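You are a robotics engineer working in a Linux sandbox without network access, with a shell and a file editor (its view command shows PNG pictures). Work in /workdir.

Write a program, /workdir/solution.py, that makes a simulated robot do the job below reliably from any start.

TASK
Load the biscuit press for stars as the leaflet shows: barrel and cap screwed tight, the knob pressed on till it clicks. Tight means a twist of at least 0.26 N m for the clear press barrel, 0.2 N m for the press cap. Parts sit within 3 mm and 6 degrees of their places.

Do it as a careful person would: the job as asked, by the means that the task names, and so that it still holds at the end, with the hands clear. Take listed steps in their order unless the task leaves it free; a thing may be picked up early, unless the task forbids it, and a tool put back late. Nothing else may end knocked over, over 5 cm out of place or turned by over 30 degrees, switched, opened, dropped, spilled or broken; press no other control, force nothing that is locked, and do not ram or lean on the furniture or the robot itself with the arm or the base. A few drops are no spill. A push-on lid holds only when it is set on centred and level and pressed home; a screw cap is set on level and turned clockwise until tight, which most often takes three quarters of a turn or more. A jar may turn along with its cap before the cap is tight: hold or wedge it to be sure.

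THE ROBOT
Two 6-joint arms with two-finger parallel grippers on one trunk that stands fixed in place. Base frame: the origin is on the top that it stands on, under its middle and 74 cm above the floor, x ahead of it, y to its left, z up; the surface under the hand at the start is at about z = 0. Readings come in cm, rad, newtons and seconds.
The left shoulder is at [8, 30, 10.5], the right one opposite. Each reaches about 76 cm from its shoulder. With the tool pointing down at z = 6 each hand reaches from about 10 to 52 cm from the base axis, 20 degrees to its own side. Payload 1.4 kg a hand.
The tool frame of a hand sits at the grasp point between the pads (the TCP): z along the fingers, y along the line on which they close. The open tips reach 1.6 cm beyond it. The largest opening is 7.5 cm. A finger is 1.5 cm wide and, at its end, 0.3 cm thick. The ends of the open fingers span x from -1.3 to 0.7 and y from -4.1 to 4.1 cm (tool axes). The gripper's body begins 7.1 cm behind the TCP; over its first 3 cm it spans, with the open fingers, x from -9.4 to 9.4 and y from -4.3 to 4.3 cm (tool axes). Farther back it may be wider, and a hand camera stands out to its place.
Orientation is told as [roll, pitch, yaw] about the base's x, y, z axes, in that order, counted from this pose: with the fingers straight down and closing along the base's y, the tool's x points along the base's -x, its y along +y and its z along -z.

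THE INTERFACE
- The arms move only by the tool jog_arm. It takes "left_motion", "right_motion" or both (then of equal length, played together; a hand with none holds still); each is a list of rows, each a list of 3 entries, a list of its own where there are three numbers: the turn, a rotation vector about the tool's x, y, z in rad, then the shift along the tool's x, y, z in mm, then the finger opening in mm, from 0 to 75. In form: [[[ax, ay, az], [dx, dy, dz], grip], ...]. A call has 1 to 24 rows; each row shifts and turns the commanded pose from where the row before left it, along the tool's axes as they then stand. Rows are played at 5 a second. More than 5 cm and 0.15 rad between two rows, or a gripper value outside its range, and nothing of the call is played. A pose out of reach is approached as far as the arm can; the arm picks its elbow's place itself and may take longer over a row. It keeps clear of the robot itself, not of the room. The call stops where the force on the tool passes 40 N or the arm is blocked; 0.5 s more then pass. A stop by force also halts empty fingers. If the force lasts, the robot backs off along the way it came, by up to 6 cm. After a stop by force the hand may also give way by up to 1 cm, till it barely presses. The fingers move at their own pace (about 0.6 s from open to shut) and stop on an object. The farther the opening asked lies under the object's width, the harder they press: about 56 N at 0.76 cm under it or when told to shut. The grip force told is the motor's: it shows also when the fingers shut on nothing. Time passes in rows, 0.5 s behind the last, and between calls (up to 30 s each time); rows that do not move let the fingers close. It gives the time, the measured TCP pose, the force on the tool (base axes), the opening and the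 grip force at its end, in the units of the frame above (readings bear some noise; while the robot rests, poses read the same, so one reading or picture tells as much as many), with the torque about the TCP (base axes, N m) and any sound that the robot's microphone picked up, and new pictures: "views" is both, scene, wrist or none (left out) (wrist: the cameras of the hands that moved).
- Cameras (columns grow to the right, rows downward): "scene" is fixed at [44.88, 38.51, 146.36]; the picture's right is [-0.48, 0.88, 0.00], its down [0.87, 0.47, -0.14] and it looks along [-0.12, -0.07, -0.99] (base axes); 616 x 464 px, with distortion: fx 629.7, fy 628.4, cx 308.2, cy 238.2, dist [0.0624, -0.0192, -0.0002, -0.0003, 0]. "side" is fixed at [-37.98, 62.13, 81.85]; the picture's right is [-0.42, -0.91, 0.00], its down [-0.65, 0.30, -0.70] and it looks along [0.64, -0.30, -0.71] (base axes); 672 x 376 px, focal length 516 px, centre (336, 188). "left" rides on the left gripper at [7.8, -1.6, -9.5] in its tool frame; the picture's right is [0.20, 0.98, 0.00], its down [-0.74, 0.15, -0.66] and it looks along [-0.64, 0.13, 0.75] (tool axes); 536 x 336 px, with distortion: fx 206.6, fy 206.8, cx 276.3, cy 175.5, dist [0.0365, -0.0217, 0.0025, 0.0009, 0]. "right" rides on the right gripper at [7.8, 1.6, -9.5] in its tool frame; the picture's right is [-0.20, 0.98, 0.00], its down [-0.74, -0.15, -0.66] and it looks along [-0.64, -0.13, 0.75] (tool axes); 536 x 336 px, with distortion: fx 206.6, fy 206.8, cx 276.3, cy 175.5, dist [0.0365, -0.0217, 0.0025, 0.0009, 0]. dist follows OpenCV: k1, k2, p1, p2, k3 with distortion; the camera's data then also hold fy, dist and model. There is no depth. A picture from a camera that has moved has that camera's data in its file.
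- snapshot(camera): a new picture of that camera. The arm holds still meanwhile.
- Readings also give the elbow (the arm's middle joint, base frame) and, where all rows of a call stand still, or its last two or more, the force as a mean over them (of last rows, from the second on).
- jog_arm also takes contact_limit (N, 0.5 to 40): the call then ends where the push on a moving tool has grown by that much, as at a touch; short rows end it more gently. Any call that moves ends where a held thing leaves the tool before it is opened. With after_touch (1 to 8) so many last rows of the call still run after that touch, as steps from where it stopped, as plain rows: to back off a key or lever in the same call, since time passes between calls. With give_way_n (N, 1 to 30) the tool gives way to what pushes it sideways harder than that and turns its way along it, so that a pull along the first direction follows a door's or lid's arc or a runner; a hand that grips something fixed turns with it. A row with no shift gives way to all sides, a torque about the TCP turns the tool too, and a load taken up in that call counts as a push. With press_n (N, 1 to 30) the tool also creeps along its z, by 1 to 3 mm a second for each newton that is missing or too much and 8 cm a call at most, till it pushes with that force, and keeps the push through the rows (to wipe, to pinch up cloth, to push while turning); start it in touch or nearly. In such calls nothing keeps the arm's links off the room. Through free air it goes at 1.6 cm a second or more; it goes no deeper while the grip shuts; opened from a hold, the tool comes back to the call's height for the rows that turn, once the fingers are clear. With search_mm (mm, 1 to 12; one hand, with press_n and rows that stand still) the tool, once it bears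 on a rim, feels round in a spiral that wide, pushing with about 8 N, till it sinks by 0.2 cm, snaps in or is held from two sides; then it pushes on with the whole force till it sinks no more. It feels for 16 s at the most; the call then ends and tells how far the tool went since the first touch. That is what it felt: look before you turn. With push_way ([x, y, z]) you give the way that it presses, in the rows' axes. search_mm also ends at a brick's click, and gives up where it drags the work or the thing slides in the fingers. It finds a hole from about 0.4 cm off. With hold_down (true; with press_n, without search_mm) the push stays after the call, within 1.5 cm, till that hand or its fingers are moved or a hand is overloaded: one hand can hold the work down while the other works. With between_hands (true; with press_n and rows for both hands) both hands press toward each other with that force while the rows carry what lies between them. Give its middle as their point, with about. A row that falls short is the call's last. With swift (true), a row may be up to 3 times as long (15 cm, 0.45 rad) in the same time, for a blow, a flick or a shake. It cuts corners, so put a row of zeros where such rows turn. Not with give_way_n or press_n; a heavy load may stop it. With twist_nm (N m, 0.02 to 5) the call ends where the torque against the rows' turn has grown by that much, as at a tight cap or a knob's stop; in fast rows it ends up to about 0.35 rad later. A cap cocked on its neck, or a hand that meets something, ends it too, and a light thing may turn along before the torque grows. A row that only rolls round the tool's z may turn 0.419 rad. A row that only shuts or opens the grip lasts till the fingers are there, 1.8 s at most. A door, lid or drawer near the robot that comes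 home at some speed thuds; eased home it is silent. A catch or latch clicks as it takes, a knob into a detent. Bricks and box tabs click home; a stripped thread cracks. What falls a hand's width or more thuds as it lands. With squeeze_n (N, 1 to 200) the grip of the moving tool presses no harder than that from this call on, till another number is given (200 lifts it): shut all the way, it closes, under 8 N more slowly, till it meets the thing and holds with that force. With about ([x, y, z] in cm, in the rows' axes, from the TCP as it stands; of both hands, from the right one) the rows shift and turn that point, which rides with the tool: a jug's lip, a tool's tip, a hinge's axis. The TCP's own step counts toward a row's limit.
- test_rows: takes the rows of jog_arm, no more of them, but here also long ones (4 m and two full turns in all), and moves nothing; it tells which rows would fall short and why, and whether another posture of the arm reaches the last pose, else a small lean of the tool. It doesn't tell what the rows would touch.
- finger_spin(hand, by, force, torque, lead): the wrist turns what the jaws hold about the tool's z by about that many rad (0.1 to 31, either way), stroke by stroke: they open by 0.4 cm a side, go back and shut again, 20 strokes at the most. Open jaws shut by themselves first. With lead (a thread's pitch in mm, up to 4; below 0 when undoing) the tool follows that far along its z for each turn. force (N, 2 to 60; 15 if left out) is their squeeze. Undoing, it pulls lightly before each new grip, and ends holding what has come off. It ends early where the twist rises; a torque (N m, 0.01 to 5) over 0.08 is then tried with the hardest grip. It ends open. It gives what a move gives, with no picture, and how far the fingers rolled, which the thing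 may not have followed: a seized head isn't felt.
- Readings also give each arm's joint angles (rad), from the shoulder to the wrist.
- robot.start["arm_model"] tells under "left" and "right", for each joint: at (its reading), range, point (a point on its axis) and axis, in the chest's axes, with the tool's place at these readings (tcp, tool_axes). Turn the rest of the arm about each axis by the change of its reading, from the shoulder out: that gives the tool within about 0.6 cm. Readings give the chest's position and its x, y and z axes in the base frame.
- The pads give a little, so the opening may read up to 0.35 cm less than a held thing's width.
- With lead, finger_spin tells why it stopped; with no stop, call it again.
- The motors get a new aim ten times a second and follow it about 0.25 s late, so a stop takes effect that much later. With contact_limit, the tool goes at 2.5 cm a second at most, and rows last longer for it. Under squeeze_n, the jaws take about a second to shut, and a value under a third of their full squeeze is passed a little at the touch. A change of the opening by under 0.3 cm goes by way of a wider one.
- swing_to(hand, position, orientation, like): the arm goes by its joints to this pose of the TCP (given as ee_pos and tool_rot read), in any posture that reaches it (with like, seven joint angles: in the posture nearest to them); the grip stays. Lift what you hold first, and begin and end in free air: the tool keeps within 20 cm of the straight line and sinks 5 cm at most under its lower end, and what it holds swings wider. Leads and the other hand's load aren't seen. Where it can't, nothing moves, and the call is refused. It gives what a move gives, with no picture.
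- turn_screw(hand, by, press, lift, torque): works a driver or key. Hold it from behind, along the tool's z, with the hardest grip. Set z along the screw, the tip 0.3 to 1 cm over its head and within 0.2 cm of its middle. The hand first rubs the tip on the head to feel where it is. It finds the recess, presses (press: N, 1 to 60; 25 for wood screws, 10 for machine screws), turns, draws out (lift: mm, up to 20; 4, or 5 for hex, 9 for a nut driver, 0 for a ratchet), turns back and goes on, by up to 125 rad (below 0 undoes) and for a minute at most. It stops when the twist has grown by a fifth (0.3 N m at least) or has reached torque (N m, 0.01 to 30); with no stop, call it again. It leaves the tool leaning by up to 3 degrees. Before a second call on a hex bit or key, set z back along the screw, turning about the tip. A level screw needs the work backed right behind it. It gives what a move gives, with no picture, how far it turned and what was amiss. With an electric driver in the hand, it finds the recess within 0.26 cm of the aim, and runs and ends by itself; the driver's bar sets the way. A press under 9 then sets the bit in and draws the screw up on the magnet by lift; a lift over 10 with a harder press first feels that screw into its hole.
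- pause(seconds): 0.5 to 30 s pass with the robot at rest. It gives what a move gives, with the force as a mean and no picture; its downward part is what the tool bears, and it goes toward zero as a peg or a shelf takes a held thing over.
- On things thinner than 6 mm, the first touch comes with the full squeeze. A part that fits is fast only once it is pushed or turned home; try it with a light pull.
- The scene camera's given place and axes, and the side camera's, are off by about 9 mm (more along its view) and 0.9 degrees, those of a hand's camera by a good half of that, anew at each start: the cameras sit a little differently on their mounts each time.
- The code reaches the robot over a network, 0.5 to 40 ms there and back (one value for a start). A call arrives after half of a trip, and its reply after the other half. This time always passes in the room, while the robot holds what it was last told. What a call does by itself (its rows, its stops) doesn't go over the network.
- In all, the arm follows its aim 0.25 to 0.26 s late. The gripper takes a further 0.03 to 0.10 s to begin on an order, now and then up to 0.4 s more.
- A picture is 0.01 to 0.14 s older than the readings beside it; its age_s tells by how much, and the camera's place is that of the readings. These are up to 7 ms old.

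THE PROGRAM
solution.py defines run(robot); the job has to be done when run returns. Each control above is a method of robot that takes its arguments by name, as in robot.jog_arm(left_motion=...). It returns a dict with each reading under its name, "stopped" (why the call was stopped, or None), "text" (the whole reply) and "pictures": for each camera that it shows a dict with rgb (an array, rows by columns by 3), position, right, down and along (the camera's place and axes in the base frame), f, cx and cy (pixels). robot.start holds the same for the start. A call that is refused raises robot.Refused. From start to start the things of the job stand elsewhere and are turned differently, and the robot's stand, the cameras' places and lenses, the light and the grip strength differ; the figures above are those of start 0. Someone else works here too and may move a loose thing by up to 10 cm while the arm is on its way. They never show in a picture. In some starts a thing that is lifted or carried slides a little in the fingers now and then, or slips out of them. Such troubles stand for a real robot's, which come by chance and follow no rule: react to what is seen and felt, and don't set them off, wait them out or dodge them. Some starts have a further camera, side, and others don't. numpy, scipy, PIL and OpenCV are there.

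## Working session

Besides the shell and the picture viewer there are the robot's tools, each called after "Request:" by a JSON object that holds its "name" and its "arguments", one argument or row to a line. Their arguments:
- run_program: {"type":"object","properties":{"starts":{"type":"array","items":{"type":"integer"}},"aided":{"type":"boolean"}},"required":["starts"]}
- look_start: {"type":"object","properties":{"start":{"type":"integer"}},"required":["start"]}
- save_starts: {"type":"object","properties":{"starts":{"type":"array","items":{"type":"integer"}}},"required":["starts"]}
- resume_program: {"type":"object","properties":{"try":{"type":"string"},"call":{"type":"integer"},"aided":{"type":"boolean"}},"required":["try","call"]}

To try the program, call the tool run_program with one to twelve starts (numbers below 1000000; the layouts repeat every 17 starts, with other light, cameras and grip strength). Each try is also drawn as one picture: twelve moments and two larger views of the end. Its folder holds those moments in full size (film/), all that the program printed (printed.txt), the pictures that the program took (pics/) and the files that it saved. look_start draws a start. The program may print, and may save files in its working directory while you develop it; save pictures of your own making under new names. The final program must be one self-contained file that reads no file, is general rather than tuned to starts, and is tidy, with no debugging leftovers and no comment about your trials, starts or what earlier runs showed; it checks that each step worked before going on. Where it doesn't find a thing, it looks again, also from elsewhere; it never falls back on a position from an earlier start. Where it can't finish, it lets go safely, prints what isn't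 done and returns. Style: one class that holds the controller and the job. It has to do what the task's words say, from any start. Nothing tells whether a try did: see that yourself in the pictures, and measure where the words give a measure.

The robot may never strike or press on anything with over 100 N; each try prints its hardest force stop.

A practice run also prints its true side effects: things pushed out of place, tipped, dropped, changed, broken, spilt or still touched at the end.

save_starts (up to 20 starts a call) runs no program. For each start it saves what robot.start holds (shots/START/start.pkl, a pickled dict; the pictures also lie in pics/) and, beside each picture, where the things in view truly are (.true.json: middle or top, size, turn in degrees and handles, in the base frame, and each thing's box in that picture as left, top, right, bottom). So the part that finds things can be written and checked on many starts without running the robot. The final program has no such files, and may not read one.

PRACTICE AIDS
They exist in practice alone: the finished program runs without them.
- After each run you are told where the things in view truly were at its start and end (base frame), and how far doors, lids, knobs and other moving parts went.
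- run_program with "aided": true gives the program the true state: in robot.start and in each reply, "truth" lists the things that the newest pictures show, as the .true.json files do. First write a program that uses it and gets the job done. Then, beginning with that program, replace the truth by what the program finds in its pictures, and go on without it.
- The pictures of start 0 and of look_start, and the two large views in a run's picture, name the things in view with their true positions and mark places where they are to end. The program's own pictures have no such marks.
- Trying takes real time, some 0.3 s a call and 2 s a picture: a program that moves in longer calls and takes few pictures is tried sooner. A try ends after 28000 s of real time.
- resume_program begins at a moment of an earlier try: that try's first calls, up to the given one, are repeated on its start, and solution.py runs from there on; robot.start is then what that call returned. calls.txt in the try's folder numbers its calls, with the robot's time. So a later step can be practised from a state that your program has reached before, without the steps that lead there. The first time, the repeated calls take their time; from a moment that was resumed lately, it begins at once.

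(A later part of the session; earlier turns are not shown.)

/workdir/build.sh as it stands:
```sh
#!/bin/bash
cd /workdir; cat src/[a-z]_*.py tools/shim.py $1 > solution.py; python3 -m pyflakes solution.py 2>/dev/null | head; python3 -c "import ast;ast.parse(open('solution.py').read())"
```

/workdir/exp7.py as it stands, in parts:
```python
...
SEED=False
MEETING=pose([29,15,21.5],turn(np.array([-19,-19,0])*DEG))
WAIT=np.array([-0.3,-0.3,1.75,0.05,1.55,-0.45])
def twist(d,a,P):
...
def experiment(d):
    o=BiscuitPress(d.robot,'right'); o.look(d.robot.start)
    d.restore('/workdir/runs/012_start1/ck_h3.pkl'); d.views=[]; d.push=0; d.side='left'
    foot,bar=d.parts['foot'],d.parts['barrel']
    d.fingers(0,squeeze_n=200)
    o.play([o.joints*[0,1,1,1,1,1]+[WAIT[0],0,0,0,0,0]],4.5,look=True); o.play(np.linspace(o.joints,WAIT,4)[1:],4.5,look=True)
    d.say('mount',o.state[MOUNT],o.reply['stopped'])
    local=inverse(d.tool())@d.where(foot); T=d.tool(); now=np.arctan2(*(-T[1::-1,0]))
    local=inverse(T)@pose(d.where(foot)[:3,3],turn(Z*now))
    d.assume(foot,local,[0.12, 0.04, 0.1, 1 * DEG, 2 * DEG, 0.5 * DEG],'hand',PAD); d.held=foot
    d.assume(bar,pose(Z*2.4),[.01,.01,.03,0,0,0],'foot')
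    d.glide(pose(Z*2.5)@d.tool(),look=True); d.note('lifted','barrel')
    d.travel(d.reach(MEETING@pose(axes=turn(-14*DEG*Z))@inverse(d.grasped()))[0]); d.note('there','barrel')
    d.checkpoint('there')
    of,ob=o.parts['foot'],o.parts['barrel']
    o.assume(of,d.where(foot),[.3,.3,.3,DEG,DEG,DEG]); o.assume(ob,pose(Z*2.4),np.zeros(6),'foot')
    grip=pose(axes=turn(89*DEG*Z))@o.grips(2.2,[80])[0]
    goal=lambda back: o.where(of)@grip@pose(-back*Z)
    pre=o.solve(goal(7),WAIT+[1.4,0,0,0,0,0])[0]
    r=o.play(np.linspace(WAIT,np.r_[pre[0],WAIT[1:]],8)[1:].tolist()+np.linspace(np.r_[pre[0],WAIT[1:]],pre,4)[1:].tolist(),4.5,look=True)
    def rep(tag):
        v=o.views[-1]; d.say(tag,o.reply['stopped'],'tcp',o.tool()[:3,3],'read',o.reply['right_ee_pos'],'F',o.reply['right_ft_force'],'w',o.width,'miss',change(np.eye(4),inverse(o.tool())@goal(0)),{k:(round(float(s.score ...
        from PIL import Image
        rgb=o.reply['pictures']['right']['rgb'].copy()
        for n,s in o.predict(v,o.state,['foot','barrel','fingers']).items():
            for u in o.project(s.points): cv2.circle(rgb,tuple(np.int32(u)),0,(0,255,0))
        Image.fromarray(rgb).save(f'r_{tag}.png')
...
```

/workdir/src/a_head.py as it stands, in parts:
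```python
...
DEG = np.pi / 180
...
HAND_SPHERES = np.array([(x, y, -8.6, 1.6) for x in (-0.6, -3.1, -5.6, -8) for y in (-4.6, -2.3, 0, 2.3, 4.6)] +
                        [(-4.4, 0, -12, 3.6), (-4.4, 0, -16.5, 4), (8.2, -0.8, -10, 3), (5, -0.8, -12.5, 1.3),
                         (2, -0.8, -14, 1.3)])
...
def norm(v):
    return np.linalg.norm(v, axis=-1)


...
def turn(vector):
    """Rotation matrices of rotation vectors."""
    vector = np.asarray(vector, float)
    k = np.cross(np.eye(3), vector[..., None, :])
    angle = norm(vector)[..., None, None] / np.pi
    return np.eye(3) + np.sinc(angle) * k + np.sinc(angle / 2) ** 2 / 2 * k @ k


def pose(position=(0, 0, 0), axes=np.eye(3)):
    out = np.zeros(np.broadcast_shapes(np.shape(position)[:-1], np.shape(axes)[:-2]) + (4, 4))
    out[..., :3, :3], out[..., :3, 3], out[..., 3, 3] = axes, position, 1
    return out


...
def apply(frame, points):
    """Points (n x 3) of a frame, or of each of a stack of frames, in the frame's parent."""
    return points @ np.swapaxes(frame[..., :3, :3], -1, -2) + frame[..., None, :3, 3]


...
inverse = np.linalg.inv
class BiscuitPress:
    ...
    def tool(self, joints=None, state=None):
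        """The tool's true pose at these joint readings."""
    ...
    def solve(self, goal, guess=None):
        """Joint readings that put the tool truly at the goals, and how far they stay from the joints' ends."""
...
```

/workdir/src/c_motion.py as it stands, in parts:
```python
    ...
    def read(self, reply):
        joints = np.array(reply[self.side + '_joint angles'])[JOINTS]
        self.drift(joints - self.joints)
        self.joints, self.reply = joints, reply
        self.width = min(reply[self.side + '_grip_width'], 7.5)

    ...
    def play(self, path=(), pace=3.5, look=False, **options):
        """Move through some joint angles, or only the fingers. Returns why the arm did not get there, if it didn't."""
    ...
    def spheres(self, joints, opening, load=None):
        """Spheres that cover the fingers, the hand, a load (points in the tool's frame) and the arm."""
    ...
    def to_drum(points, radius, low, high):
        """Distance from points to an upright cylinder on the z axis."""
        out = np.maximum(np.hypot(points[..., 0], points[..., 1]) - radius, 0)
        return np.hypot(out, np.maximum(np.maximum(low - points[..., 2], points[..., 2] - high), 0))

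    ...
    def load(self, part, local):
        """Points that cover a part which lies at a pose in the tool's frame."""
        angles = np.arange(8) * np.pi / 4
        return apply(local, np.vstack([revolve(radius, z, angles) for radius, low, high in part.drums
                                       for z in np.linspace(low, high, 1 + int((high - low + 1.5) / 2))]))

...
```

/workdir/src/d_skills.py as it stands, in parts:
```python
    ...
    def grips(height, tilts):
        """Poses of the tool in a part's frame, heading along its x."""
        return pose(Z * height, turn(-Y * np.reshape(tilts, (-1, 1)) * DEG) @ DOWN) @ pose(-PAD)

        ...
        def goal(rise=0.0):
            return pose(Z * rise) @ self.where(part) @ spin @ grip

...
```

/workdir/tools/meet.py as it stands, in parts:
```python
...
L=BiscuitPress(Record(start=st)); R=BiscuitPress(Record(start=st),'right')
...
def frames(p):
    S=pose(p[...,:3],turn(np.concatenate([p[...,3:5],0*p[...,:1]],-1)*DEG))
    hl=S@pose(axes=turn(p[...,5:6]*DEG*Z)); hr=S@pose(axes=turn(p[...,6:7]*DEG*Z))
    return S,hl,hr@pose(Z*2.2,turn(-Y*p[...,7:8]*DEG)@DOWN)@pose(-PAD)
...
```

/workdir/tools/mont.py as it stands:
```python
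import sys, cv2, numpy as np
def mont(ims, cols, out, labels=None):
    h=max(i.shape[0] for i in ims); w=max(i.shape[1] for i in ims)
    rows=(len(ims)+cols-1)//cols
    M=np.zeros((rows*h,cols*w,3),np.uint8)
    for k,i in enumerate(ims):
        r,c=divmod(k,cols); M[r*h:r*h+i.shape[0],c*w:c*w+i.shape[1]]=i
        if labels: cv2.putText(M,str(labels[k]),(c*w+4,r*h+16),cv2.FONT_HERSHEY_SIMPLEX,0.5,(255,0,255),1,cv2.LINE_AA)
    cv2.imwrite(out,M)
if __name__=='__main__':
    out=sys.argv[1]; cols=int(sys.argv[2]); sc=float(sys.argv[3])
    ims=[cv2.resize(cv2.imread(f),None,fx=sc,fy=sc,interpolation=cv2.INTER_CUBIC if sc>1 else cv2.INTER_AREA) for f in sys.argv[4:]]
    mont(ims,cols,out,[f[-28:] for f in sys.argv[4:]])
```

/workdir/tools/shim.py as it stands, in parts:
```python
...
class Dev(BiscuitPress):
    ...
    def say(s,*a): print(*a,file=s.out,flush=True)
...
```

View /workdir/out/m.png

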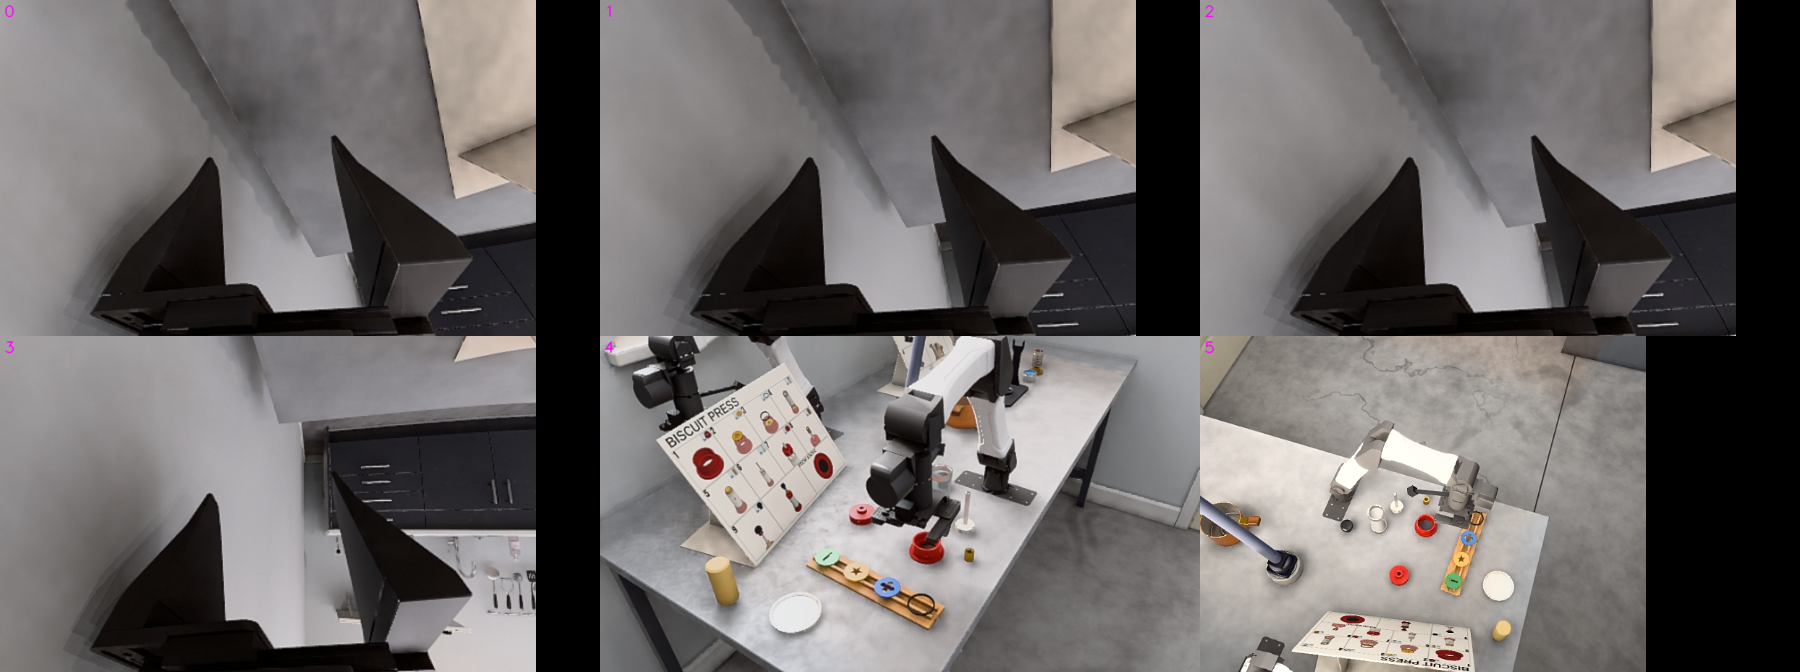

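```bash
cd /workdir; python3 - <<'EOF'
import pickle,cv2,numpy as np,sys,glob,os
sys.path.insert(0,'tools')
from mont import mont
ims=[];lab=[]
for s in sorted(os.listdir('shots'),key=int):
    st=pickle.load(open(f'shots/{s}/start.pkl','rb'))
    if 'side' in st['pictures']:
        p=st['pictures']['side']; print(s,np.round(p['position']),np.round(p['along'],2),end='; ')
        if p['along'][1]<-0.45 and len(ims)<6: ims.append(p['rgb'][...,::-1].copy()); lab.append(s)
mont(ims,3,'out/m.png',lab)
EOF
```

```text
0 [-38.  62.  82.] [ 0.64 -0.3  -0.71]; 1 [100.  61.  65.] [-0.69 -0.43 -0.59]; 2 [-32.  41.  64.] [ 0.77 -0.18 -0.61]; 3 [72. 61. 90.] [-0.43 -0.34 -0.84]; 4 [106.  39.  70.] [-0.79 -0.1  -0.6 ]; 5 [-82.  84. 122.] [ 0.68 -0.35 -0.64]; 6 [82. 51. 87.] [-0.53 -0.28 -0.8 ]; 7 [117.  24.  74.] [-0.78  0.03 -0.63]; 8 [103.  36.  81.] [-0.7  -0.1  -0.71]; 9 [135.  51.  85.] [-0.8  -0.21 -0.57]; 10 [113.  71.  93.] [-0.64 -0.42 -0.64]; 11 [88. 40. 87.] [-0.6  -0.15 -0.78]; 12 [116.  79.  94.] [-0.65 -0.41 -0.64]; 13 [112. -26. 112.] [-0.56  0.39 -0.74]; 14 [134.  55.  94.] [-0.74 -0.2  -0.64]; 15 [-69.  43.  82.] [ 0.8  -0.14 -0.58]; 16 [128.  92. 131.] [-0.55 -0.43 -0.72]; 17 [-74.  73.  93.] [ 0.74 -0.31 -0.6 ]; 18 [103. 103.  79.] [-0.54 -0.65 -0.54]; 19 [-56.  62.  81.] [ 0.76 -0.29 -0.58]; 20 [105.  52.  66.] [-0.77 -0.26 -0.58]; 21 [90. 45. 86.] [-0.61 -0.16 -0.78]; 22 [173. 116. 150.] [-0.65 -0.4  -0.64]; 23 [120.  85.  80.] [-0.69 -0.49 -0.53]; 24 [151.  40.  81.] [-0.85 -0.13 -0.51]; 34 [-44.  52.  83.] [ 0.66 -0.23 -0.71]; 35 [76. 64. 83.] [-0.45 -0.45 -0.77]; 36 [128.  81.  77.] [-0.72 -0.47 -0.51]; 51 [105. -17. 114.] [-0.55  0.36 -0.75]; 68 [-44.  62.  77.] [ 0.69 -0.3  -0.66]; 1000 [102.  49.  78.] [-0.68 -0.2  -0.71]; 1001 [-64.  43.  90.] [ 0.74 -0.18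 -0.64]; 1002 [125.  65.  92.] [-0.7  -0.33 -0.64]; 54321 [ 89.  94. 100.] [-0.44 -0.58 -0.69]; 54322 [-57. 116. 107.] [ 0.62 -0.54 -0.57]; 99999 [ 74. -29.  87.] [-0.4   0.55 -0.74]; 777777 [135.  45.  83.] [-0.82 -0.17 -0.54]; 
```

View /workdir/out/m.png

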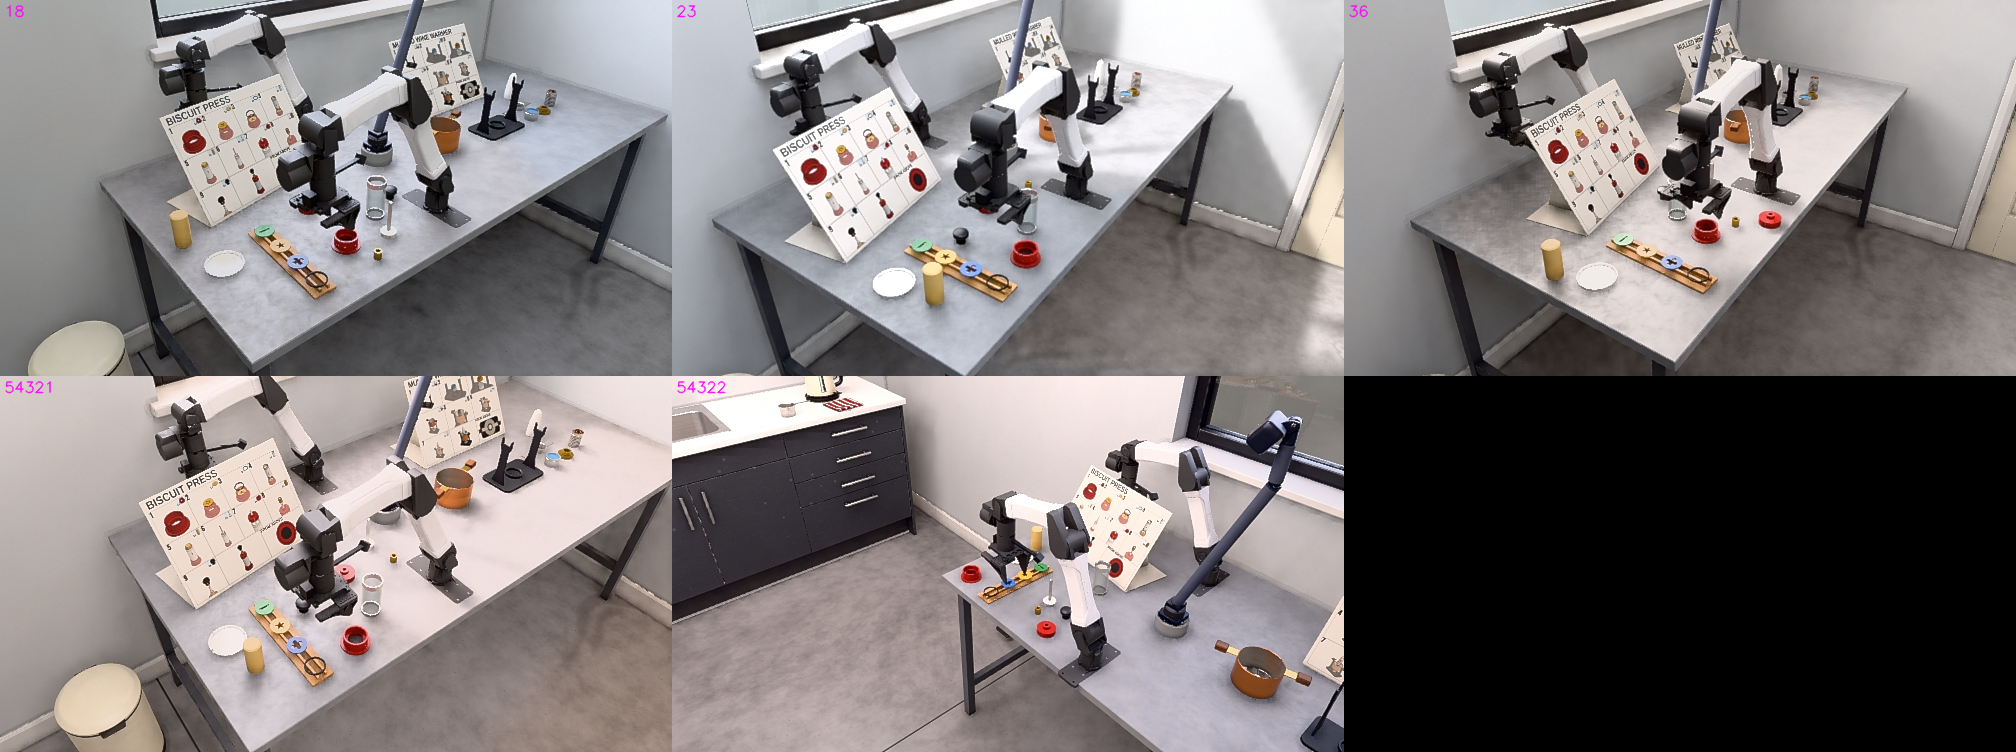

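```bash
cd /workdir; cat > /tmp/p2.py <<'EOF'
import sys,json; sys.argv=['x','0','1','10']
exec(open('/workdir/tools/meet.py').read().split("if __name__")[0])
HAND_SPHERES[:20,1]*=2.8/4.6
FR=[]
for s in range(17):
    l=[t for f in glob.glob(f'/workdir/shots/{s}/pics/*.true.json') for t in json.load(open(f))['things'] if t['name']=='leaflet'][0]
    FR.append(pose([*l['centre'][:2],0],turn(Z*(l['yaw']+180)*DEG))@pose([0,9.65,0],turn(X*35.5*DEG)))
def leaf(c,r):
    out=[]
    for F in FR:
        l=apply(inverse(F),c); out.append((norm(np.maximum(np.maximum([-21,-.5,0]-l,l-[21,0,32.6]),0))-r).min(-1))
    return np.min(out,0)
p=np.array([[29,15,21.5,-19,-19,-14,75,80.]]); S,hl,tr=frames(p); pre=R.solve(tr@pose(-7*Z))[0][0]
H=R.joints
for W in ([[-0.1,*H[1:]],[-0.1,-0.15,1.4,1.2,1.57,0],[0,-0.2,1.55,0.2,1.55,-0.45]],
          [[-0.1,*H[1:]],[-0.11,-0.25,1.35,1.35,1.57,0],[0,-0.2,1.55,0.2,1.55,-0.45]],
          [[-0.1,*H[1:]],[-0.11,-0.25,1.35,1.35,1.57,0],[0,-0.2,1.6,0.1,1.55,-0.45]]):
    W=[H]+W; W+=[[pre[0],*W[-1][1:]],pre]; W=np.array(W)
    for a,b in zip(W,W[1:]):
        q=np.linspace(a,b,9); c,r=R.spheres(q,7.5); print('leaf',leaf(c,r).round(1),'wall',((c[...,1]-r).min()+41.5).round(1),'tcp',R.tool(b)[:3,3].round())
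    ql=L.solve(hl@L.grips(12.3,[20])[0])[0]; cl,rl=L.spheres(ql[0],6)
    print('hh',(norm(cl[:,None,None]-c)-rl[:,None,None]-r).min((0,2)).round(1),'stack',(L.to_drum(apply(inverse(S[0]),c),3.7,0,21)-r).min(-1).round(1))
EOF
python3 /tmp/p2.py
```

```text
leaf [-0.8 -0.4  0.   0.5  1.   1.5  1.9  2.   2.1] wall 1.3 tcp [ 40. -33.  12.]
leaf [2.1 3.  2.1 0.8 0.9 1.6 2.3 3.1 3.5] wall 1.3 tcp [ 37. -33.  29.]
leaf [3.5 3.6 4.2 5.1 5.1 5.1 5.2 5.2 5.3] wall 2.0 tcp [ 49. -32.  44.]
leaf [5.3 5.4 5.6 5.7 5.8 5.9 5.9 6.  6. ] wall 2.4 tcp [26.  9. 44.]
leaf [6.  5.9 5.8 5.8 5.7 5.6 5.5 5.3 4. ] wall 4.8 tcp [26.  9. 26.]
hh [4.1 3.7 3.5 3.5 3.4 3.4 4.5 6.2 7.6] stack [6.5 5.5 4.5 3.7 3.2 2.8 2.7 2.9 3.3]
leaf [-0.8 -0.4  0.   0.5  1.   1.5  1.9  2.   2.1] wall 1.3 tcp [ 40. -33.  12.]
leaf [2.1 2.9 1.6 0.8 1.8 2.8 3.6 4.1 5.2] wall 1.3 tcp [ 32. -33.  31.]
leaf [5.2 5.5 5.4 5.4 5.4 5.4 5.4 5.3 5.3] wall 2.2 tcp [ 49. -32.  44.]
leaf [5.3 5.4 5.6 5.7 5.8 5.9 5.9 6.  6. ] wall 2.4 tcp [26.  9. 44.]
leaf [6.  5.9 5.8 5.8 5.7 5.6 5.5 5.3 4. ] wall 4.8 tcp [26.  9. 26.]
hh [4.1 3.7 3.5 3.5 3.4 3.4 4.5 6.2 7.6] stack [6.5 5.5 4.5 3.7 3.2 2.8 2.7 2.9 3.3]
leaf [-0.8 -0.4  0.   0.5  1.   1.5  1.9  2.   2.1] wall 1.3 tcp [ 40. -33.  12.]
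leaf [2.1 2.9 1.6 0.8 1.8 2.8 3.6 4.1 5.2] wall 1.3 tcp [ 32. -33.  31.]
leaf [5.2 5.5 5.4 5.4 5.4 5.4 5.4 5.3 5.3] wall 2.2 tcp [ 50. -32.  44.]
leaf [5.3 5.4 5.6 5.7 5.8 5.9 5.9 6.  6. ] wall 2.4 tcp [26.  9. 44.]
leaf [6.  5.9 5.8 5.8 5.7 5.6 5.5 5.3 4. ] wall 4.8 tcp [26.  9. 26.]
hh [3.5 3.1 3.  3.1 3.  3.1 4.4 6.1 7.6] stack [6.  4.9 4.  3.3 2.8 2.5 2.5 2.8 3.3]
```

```bash
cd /workdir; python3 - <<'EOF'
s=open('exp7.py').read()
s=s.replace("MEETING=pose([29,15,21.5]","MEETING=pose([30,17.3,21.5]").replace("WAIT=np.array([-0.3,-0.3,1.75,0.05,1.55,-0.45])","WAIT=np.array([0,-0.2,1.55,0.2,1.55,-0.45])")
s=s.replace("o.play([o.joints*[0,1,1,1,1,1]+[WAIT[0],0,0,0,0,0]],4.5,look=True); o.play(np.linspace(o.joints,WAIT,4)[1:],4.5,look=True)",
"o.play([o.joints*[0,1,1,1,1,1]+[-0.115,0,0,0,0,0]],2,look=True); d.say(o.play([[-0.14,-0.25,1.35,1.35,1.57,0]],3,look=True)); o.play([WAIT],4.5,look=True)")
s=s.replace("pre=o.solve(goal(7),WAIT+[1.4,0,0,0,0,0])[0]","pre=o.solve(goal(9),WAIT+[1.15,0,0,0,0,0])[0]")
open('exp7.py','w').write(s)
EOF
./build.sh exp7.py
cat > tools/r7.sh <<'EOF'
cd /workdir; R=$(ls -dt runs/*|head -1); cat $R/dev.txt | cut -c1-260 | sed 's/est-true/d/; s/  */ /g' | grep -v "^\[.*\] F=.*q7" ; grep "q7" $R/dev.txt | sed 's/.*bar/bar/' | tr '\n' ';' ; python3 - <<EOF2
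import sys,glob,cv2; sys.path.insert(0,'tools')
from mont import mont
f=['$R/r_%s.png'%t for t in ('pre','in0','in1','in2','shut')]
mont([cv2.imread(x) for x in f if cv2.imread(x) is not None],3,'out/m.png',list(range(5)))
EOF2
EOF
```

```text
(no output)
```

Request:
{"name": "resume_program", "arguments": {
  "try": "012_start1",
  "call": 238,
  "aided": true
}}

```text
start 1: the program ran to its end; ended at 336 s after 25 calls; force stops 0; side effects: dp foot is still touched; dp barrel is still touched; picture: runs/017_start1/film.png
truly, at the start (base frame, cm): press foot middle [36.0, 27.3, 1.6], turned -130.0 degrees; star disc middle [50.0, 19.6, 2.0], turned 178.0 degrees; sealing ring middle [50.5, 34.3, 2.0], turned 178.0 degrees; roll of chilled dough middle [66.8, 1.9, 4.5], turned -164.0 degrees; plunger middle [24.8, 30.7, 5.0], turned -170.0 degrees; brass stop sleeve middle [33.3, 35.7, 1.1], turned -46.0 degrees; clear press barrel middle [21.7, 22.5, 5.5], turned -151.0 degrees; press cap middle [33.5, 8.9, 1.4], turned 53.0 degrees; palm knob middle [12.4, 18.6, 1.7], turned -52.0 degrees; clover disc middle [50.3, 26.9, 2.0], turned 178.0 degrees; disc rest middle [50.2, 23.3, 0.9], turned 88.0 degrees; leaflet middle [39.8, -13.1, 13.3], turned -168.0 degrees; ribbon disc middle [49.8, 12.2, 2.0], turned 178.0 degrees; dough dish middle [63.0, 15.5, 0.5], turned -180.0 degrees
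truly, at the end (base frame, cm): press foot middle [29.6, 18.0, 22.6], turned 8.0 degrees; star disc middle [29.4, 18.2, 22.8], turned 29.0 degrees; sealing ring middle [29.3, 18.2, 23.2], turned -100.0 degrees; roll of chilled dough middle [66.8, 1.9, 4.5], turned -164.0 degrees; plunger middle [24.8, 30.7, 5.0], turned -170.0 degrees; brass stop sleeve middle [33.3, 35.7, 1.1], turned -46.0 degrees; clear press barrel middle [27.6, 20.0, 28.3], turned -43.0 degrees; press cap middle [33.5, 8.9, 1.4], turned 53.0 degrees; palm knob middle [12.4, 18.6, 1.7], turned -52.0 degrees; ribbon disc middle [49.8, 12.2, 2.0], turned 178.0 degrees; clover disc middle [50.3, 26.9, 2.0], turned 178.0 degrees; disc rest middle [50.1, 23.3, 0.9], turned 88.0 degrees; leaflet middle [39.8, -13.1, 13.3], turned -168.0 degrees; dough dish middle [63.0, 15.5, 0.5], turned -180.0 degrees
```

```bash
bash /workdir/tools/r7.sh
```

```text
None
mount [ 0.4 0.05 0.36 -0.01 0. -0. ] None
[5] lifted t=312 tcp=[33.62 19.23 15.01] F=[0.2, 0.6, -1.2] T=[-0.06, -0.01, 0.0] w=5.07 g=51.7
 barrel: true [33.8, 19.5, 10.2] tilt 1 yaw 74.0 d [-0.12 0.1 0.04] tilt 0.7 ev 0.57/0.8
 foot: true [33.9, 19.5, 3.9] tilt 1 yaw 114.0 d [-0.14 0.11 0.01] tilt 0.7 ev 0.52/0.7
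[6] there t=316 tcp=[25.28 21.74 32.26] F=[0.0, 0.3, -0.2] T=[-0.03, 0.05, 0.02] w=5.07 g=52.2
 barrel: true [27.2, 20.0, 28.0] tilt 25 yaw -30.0 d [-0.19 0.24 0.08] tilt 25.3 ev 0.59/0.8
 foot: true [29.0, 18.1, 22.3] tilt 25 yaw 10.0 d [-0.07 0.22 0.05] tilt 25.3 ev 0.51/0.7
== checkpoint there after call 6
pre None tcp [24.94 10.58 26.36] read [25.27, 10.25, 26.29] F [-0.3, 0.6, 1.2] w 7.5 miss [ 0.57 -0.73 8.75 0. -0. 0.03] {'foot': (0.73, 1.0), 'barrel': (0.34, 0.6), 'fingers': (0.83, 1.0)}
in0 None tcp [26.27 11.59 25.12] read [26.75, 11.13, 25.13] F [-0.4, -0.4, -1.2] w 7.5 miss [-0.44 -0.19 6.98 -0. -0.01 0. ] {'foot': (0.7, 1.0), 'barrel': (0.32, 0.6), 'fingers': (0.83, 1.0)}
in1 None tcp [27.23 14.23 24.28] read [27.63, 13.81, 24.31] F [-0.3, -1.6, -0.5] w 7.5 miss [-0.18 -0.15 4.07 -0. -0. -0. ] {'foot': (0.75, 1.0), 'barrel': (0.37, 0.6), 'fingers': (0.84, 1.0)}
in2 None tcp [28.68 17.73 23. ] read [29.08, 17.29, 23.13] F [-0.7, -1.6, -0.6] w 7.5 miss [-0.02 0.01 0.06 0. -0. 0.01] {'foot': (0.61, 0.9), 'barrel': (0.25, 0.2), 'fingers': (0.74, 1.0)}
shut None tcp [28.68 17.76 23.02] read [29.15, 17.29, 23.17] F [-0.2, -0.9, -0.5] w 5.92 miss [ 0.03 0.01 0.04 0. -0. 0. ] {'foot': (0.61, 0.8), 'barrel': (0.12, 0.2), 'fingers': (0.64, 1.0)}
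[12] held t=327 tcp=[25.32 21.74 32.29] F=[-0.3, 0.2, -1.1] T=[0.06, 0.04, -0.01] w=5.07 g=51.5
 barrel: true [27.2, 20.0, 28.1] tilt 25 yaw -30.0 d [-0.15 0.23 0.01] tilt 25.5 ev 0.60/0.9
 foot: true [29.1, 18.1, 22.4] tilt 25 yaw 10.0 d [-0.12 0.21 -0.01] tilt 25.5 ev 0.14/0.7
zero [-0.02 0.02]
1 [ 0.2 -0.17] [0.5, -1.6, -0.3] [-0.7, 0.1, 0.1] 0.056
2 [ 0.33 -0.28] [-0.6, -1.3, -1.2] [-0.7, 0.1, 0.2] 0.049
3 [ 0.39 -0.33] [0.5, -2.0, -0.5] [-2.1, 0.5, -0.8] 0.028
4 [ 0.42 -0.41] [0.4, -0.6, -1.4] [-1.4, 0.3, 0.6] 0.014
5 [ 0.46 -0.39] [0.4, 0.2, -1.3] [0.1, 0.0, 1.4] -0.007
6 [ 0.36 -0.35] [0.5, -0.4, -1.7] [-0.8, 0.6, 0.0] -0.03
7 [ 0.58 -0.51] [0.9, -1.8, 0.5] [-1.6, 0.0, -0.3] -0.054
8 [ 0.69 -0.6 ] [1.8, -1.6, -0.4] [-0.9, 0.3, 0.1] -0.072
9 [ 0.73 -0.64] [1.3, -0.1, -0.9] [-1.4, 0.5, 0.5] -0.084
10 [ 0.63 -0.55] [1.3, 0.2, -0.7] [-0.1, 0.0, -1.0] -0.105
11 [ 0.73 -0.72] [1.1, -1.3, 0.5] [-1.1, 0.9, -0.8] -0.127
12 [ 0.83 -0.72] [1.3, -1.3, 0.5] [-1.9, 1.1, -1.8] -0.145
13 [ 0.77 -0.76] [0.5, -0.7, -1.2] [-2.1, -0.3, -1.7] -0.176
bar [27.2, 20.0, 28.1] -30.0 foot [29.1, 18.1] 10.0;bar [27.2, 20.0, 28.1] -31.0 foot [29.1, 18.1] 10.0;bar [27.2, 20.0, 28.1] -32.0 foot [29.1, 18.1] 10.0;bar [27.2, 20.0, 28.1] -33.0 foot [29.1, 18.1] 10.0;bar [27.3, 20.0, 28.1] -34.0 foot [29.2, 18.1] 10.0;bar [27.3, 20.0, 28.1] -36.0 foot [29.2, 18.1] 10.0;bar [27.3, 20.0, 28.2] -37.0 foot [29.2, 18.1] 10.0;bar [27.3, 20.0, 28.2] -38.0 foot [29.2, 18.1] 10.0;bar [27.4, 20.0, 28.2] -39.0 foot [29.3, 18.1] 9.0;bar [27.5, 20.0, 28.3] -40.0 foot [29.4, 18.1] 9.0;bar [27.5, 20.0, 28.3] -42.0 foot [29.4, 18.1] 9.0;bar [27.6, 20.0, 28.3] -43.0 foot [29.5, 18.1] 9.0;bar [27.6, 20.0, 28.3] -43.0 foot [29.6, 18.0] 8.0;
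```

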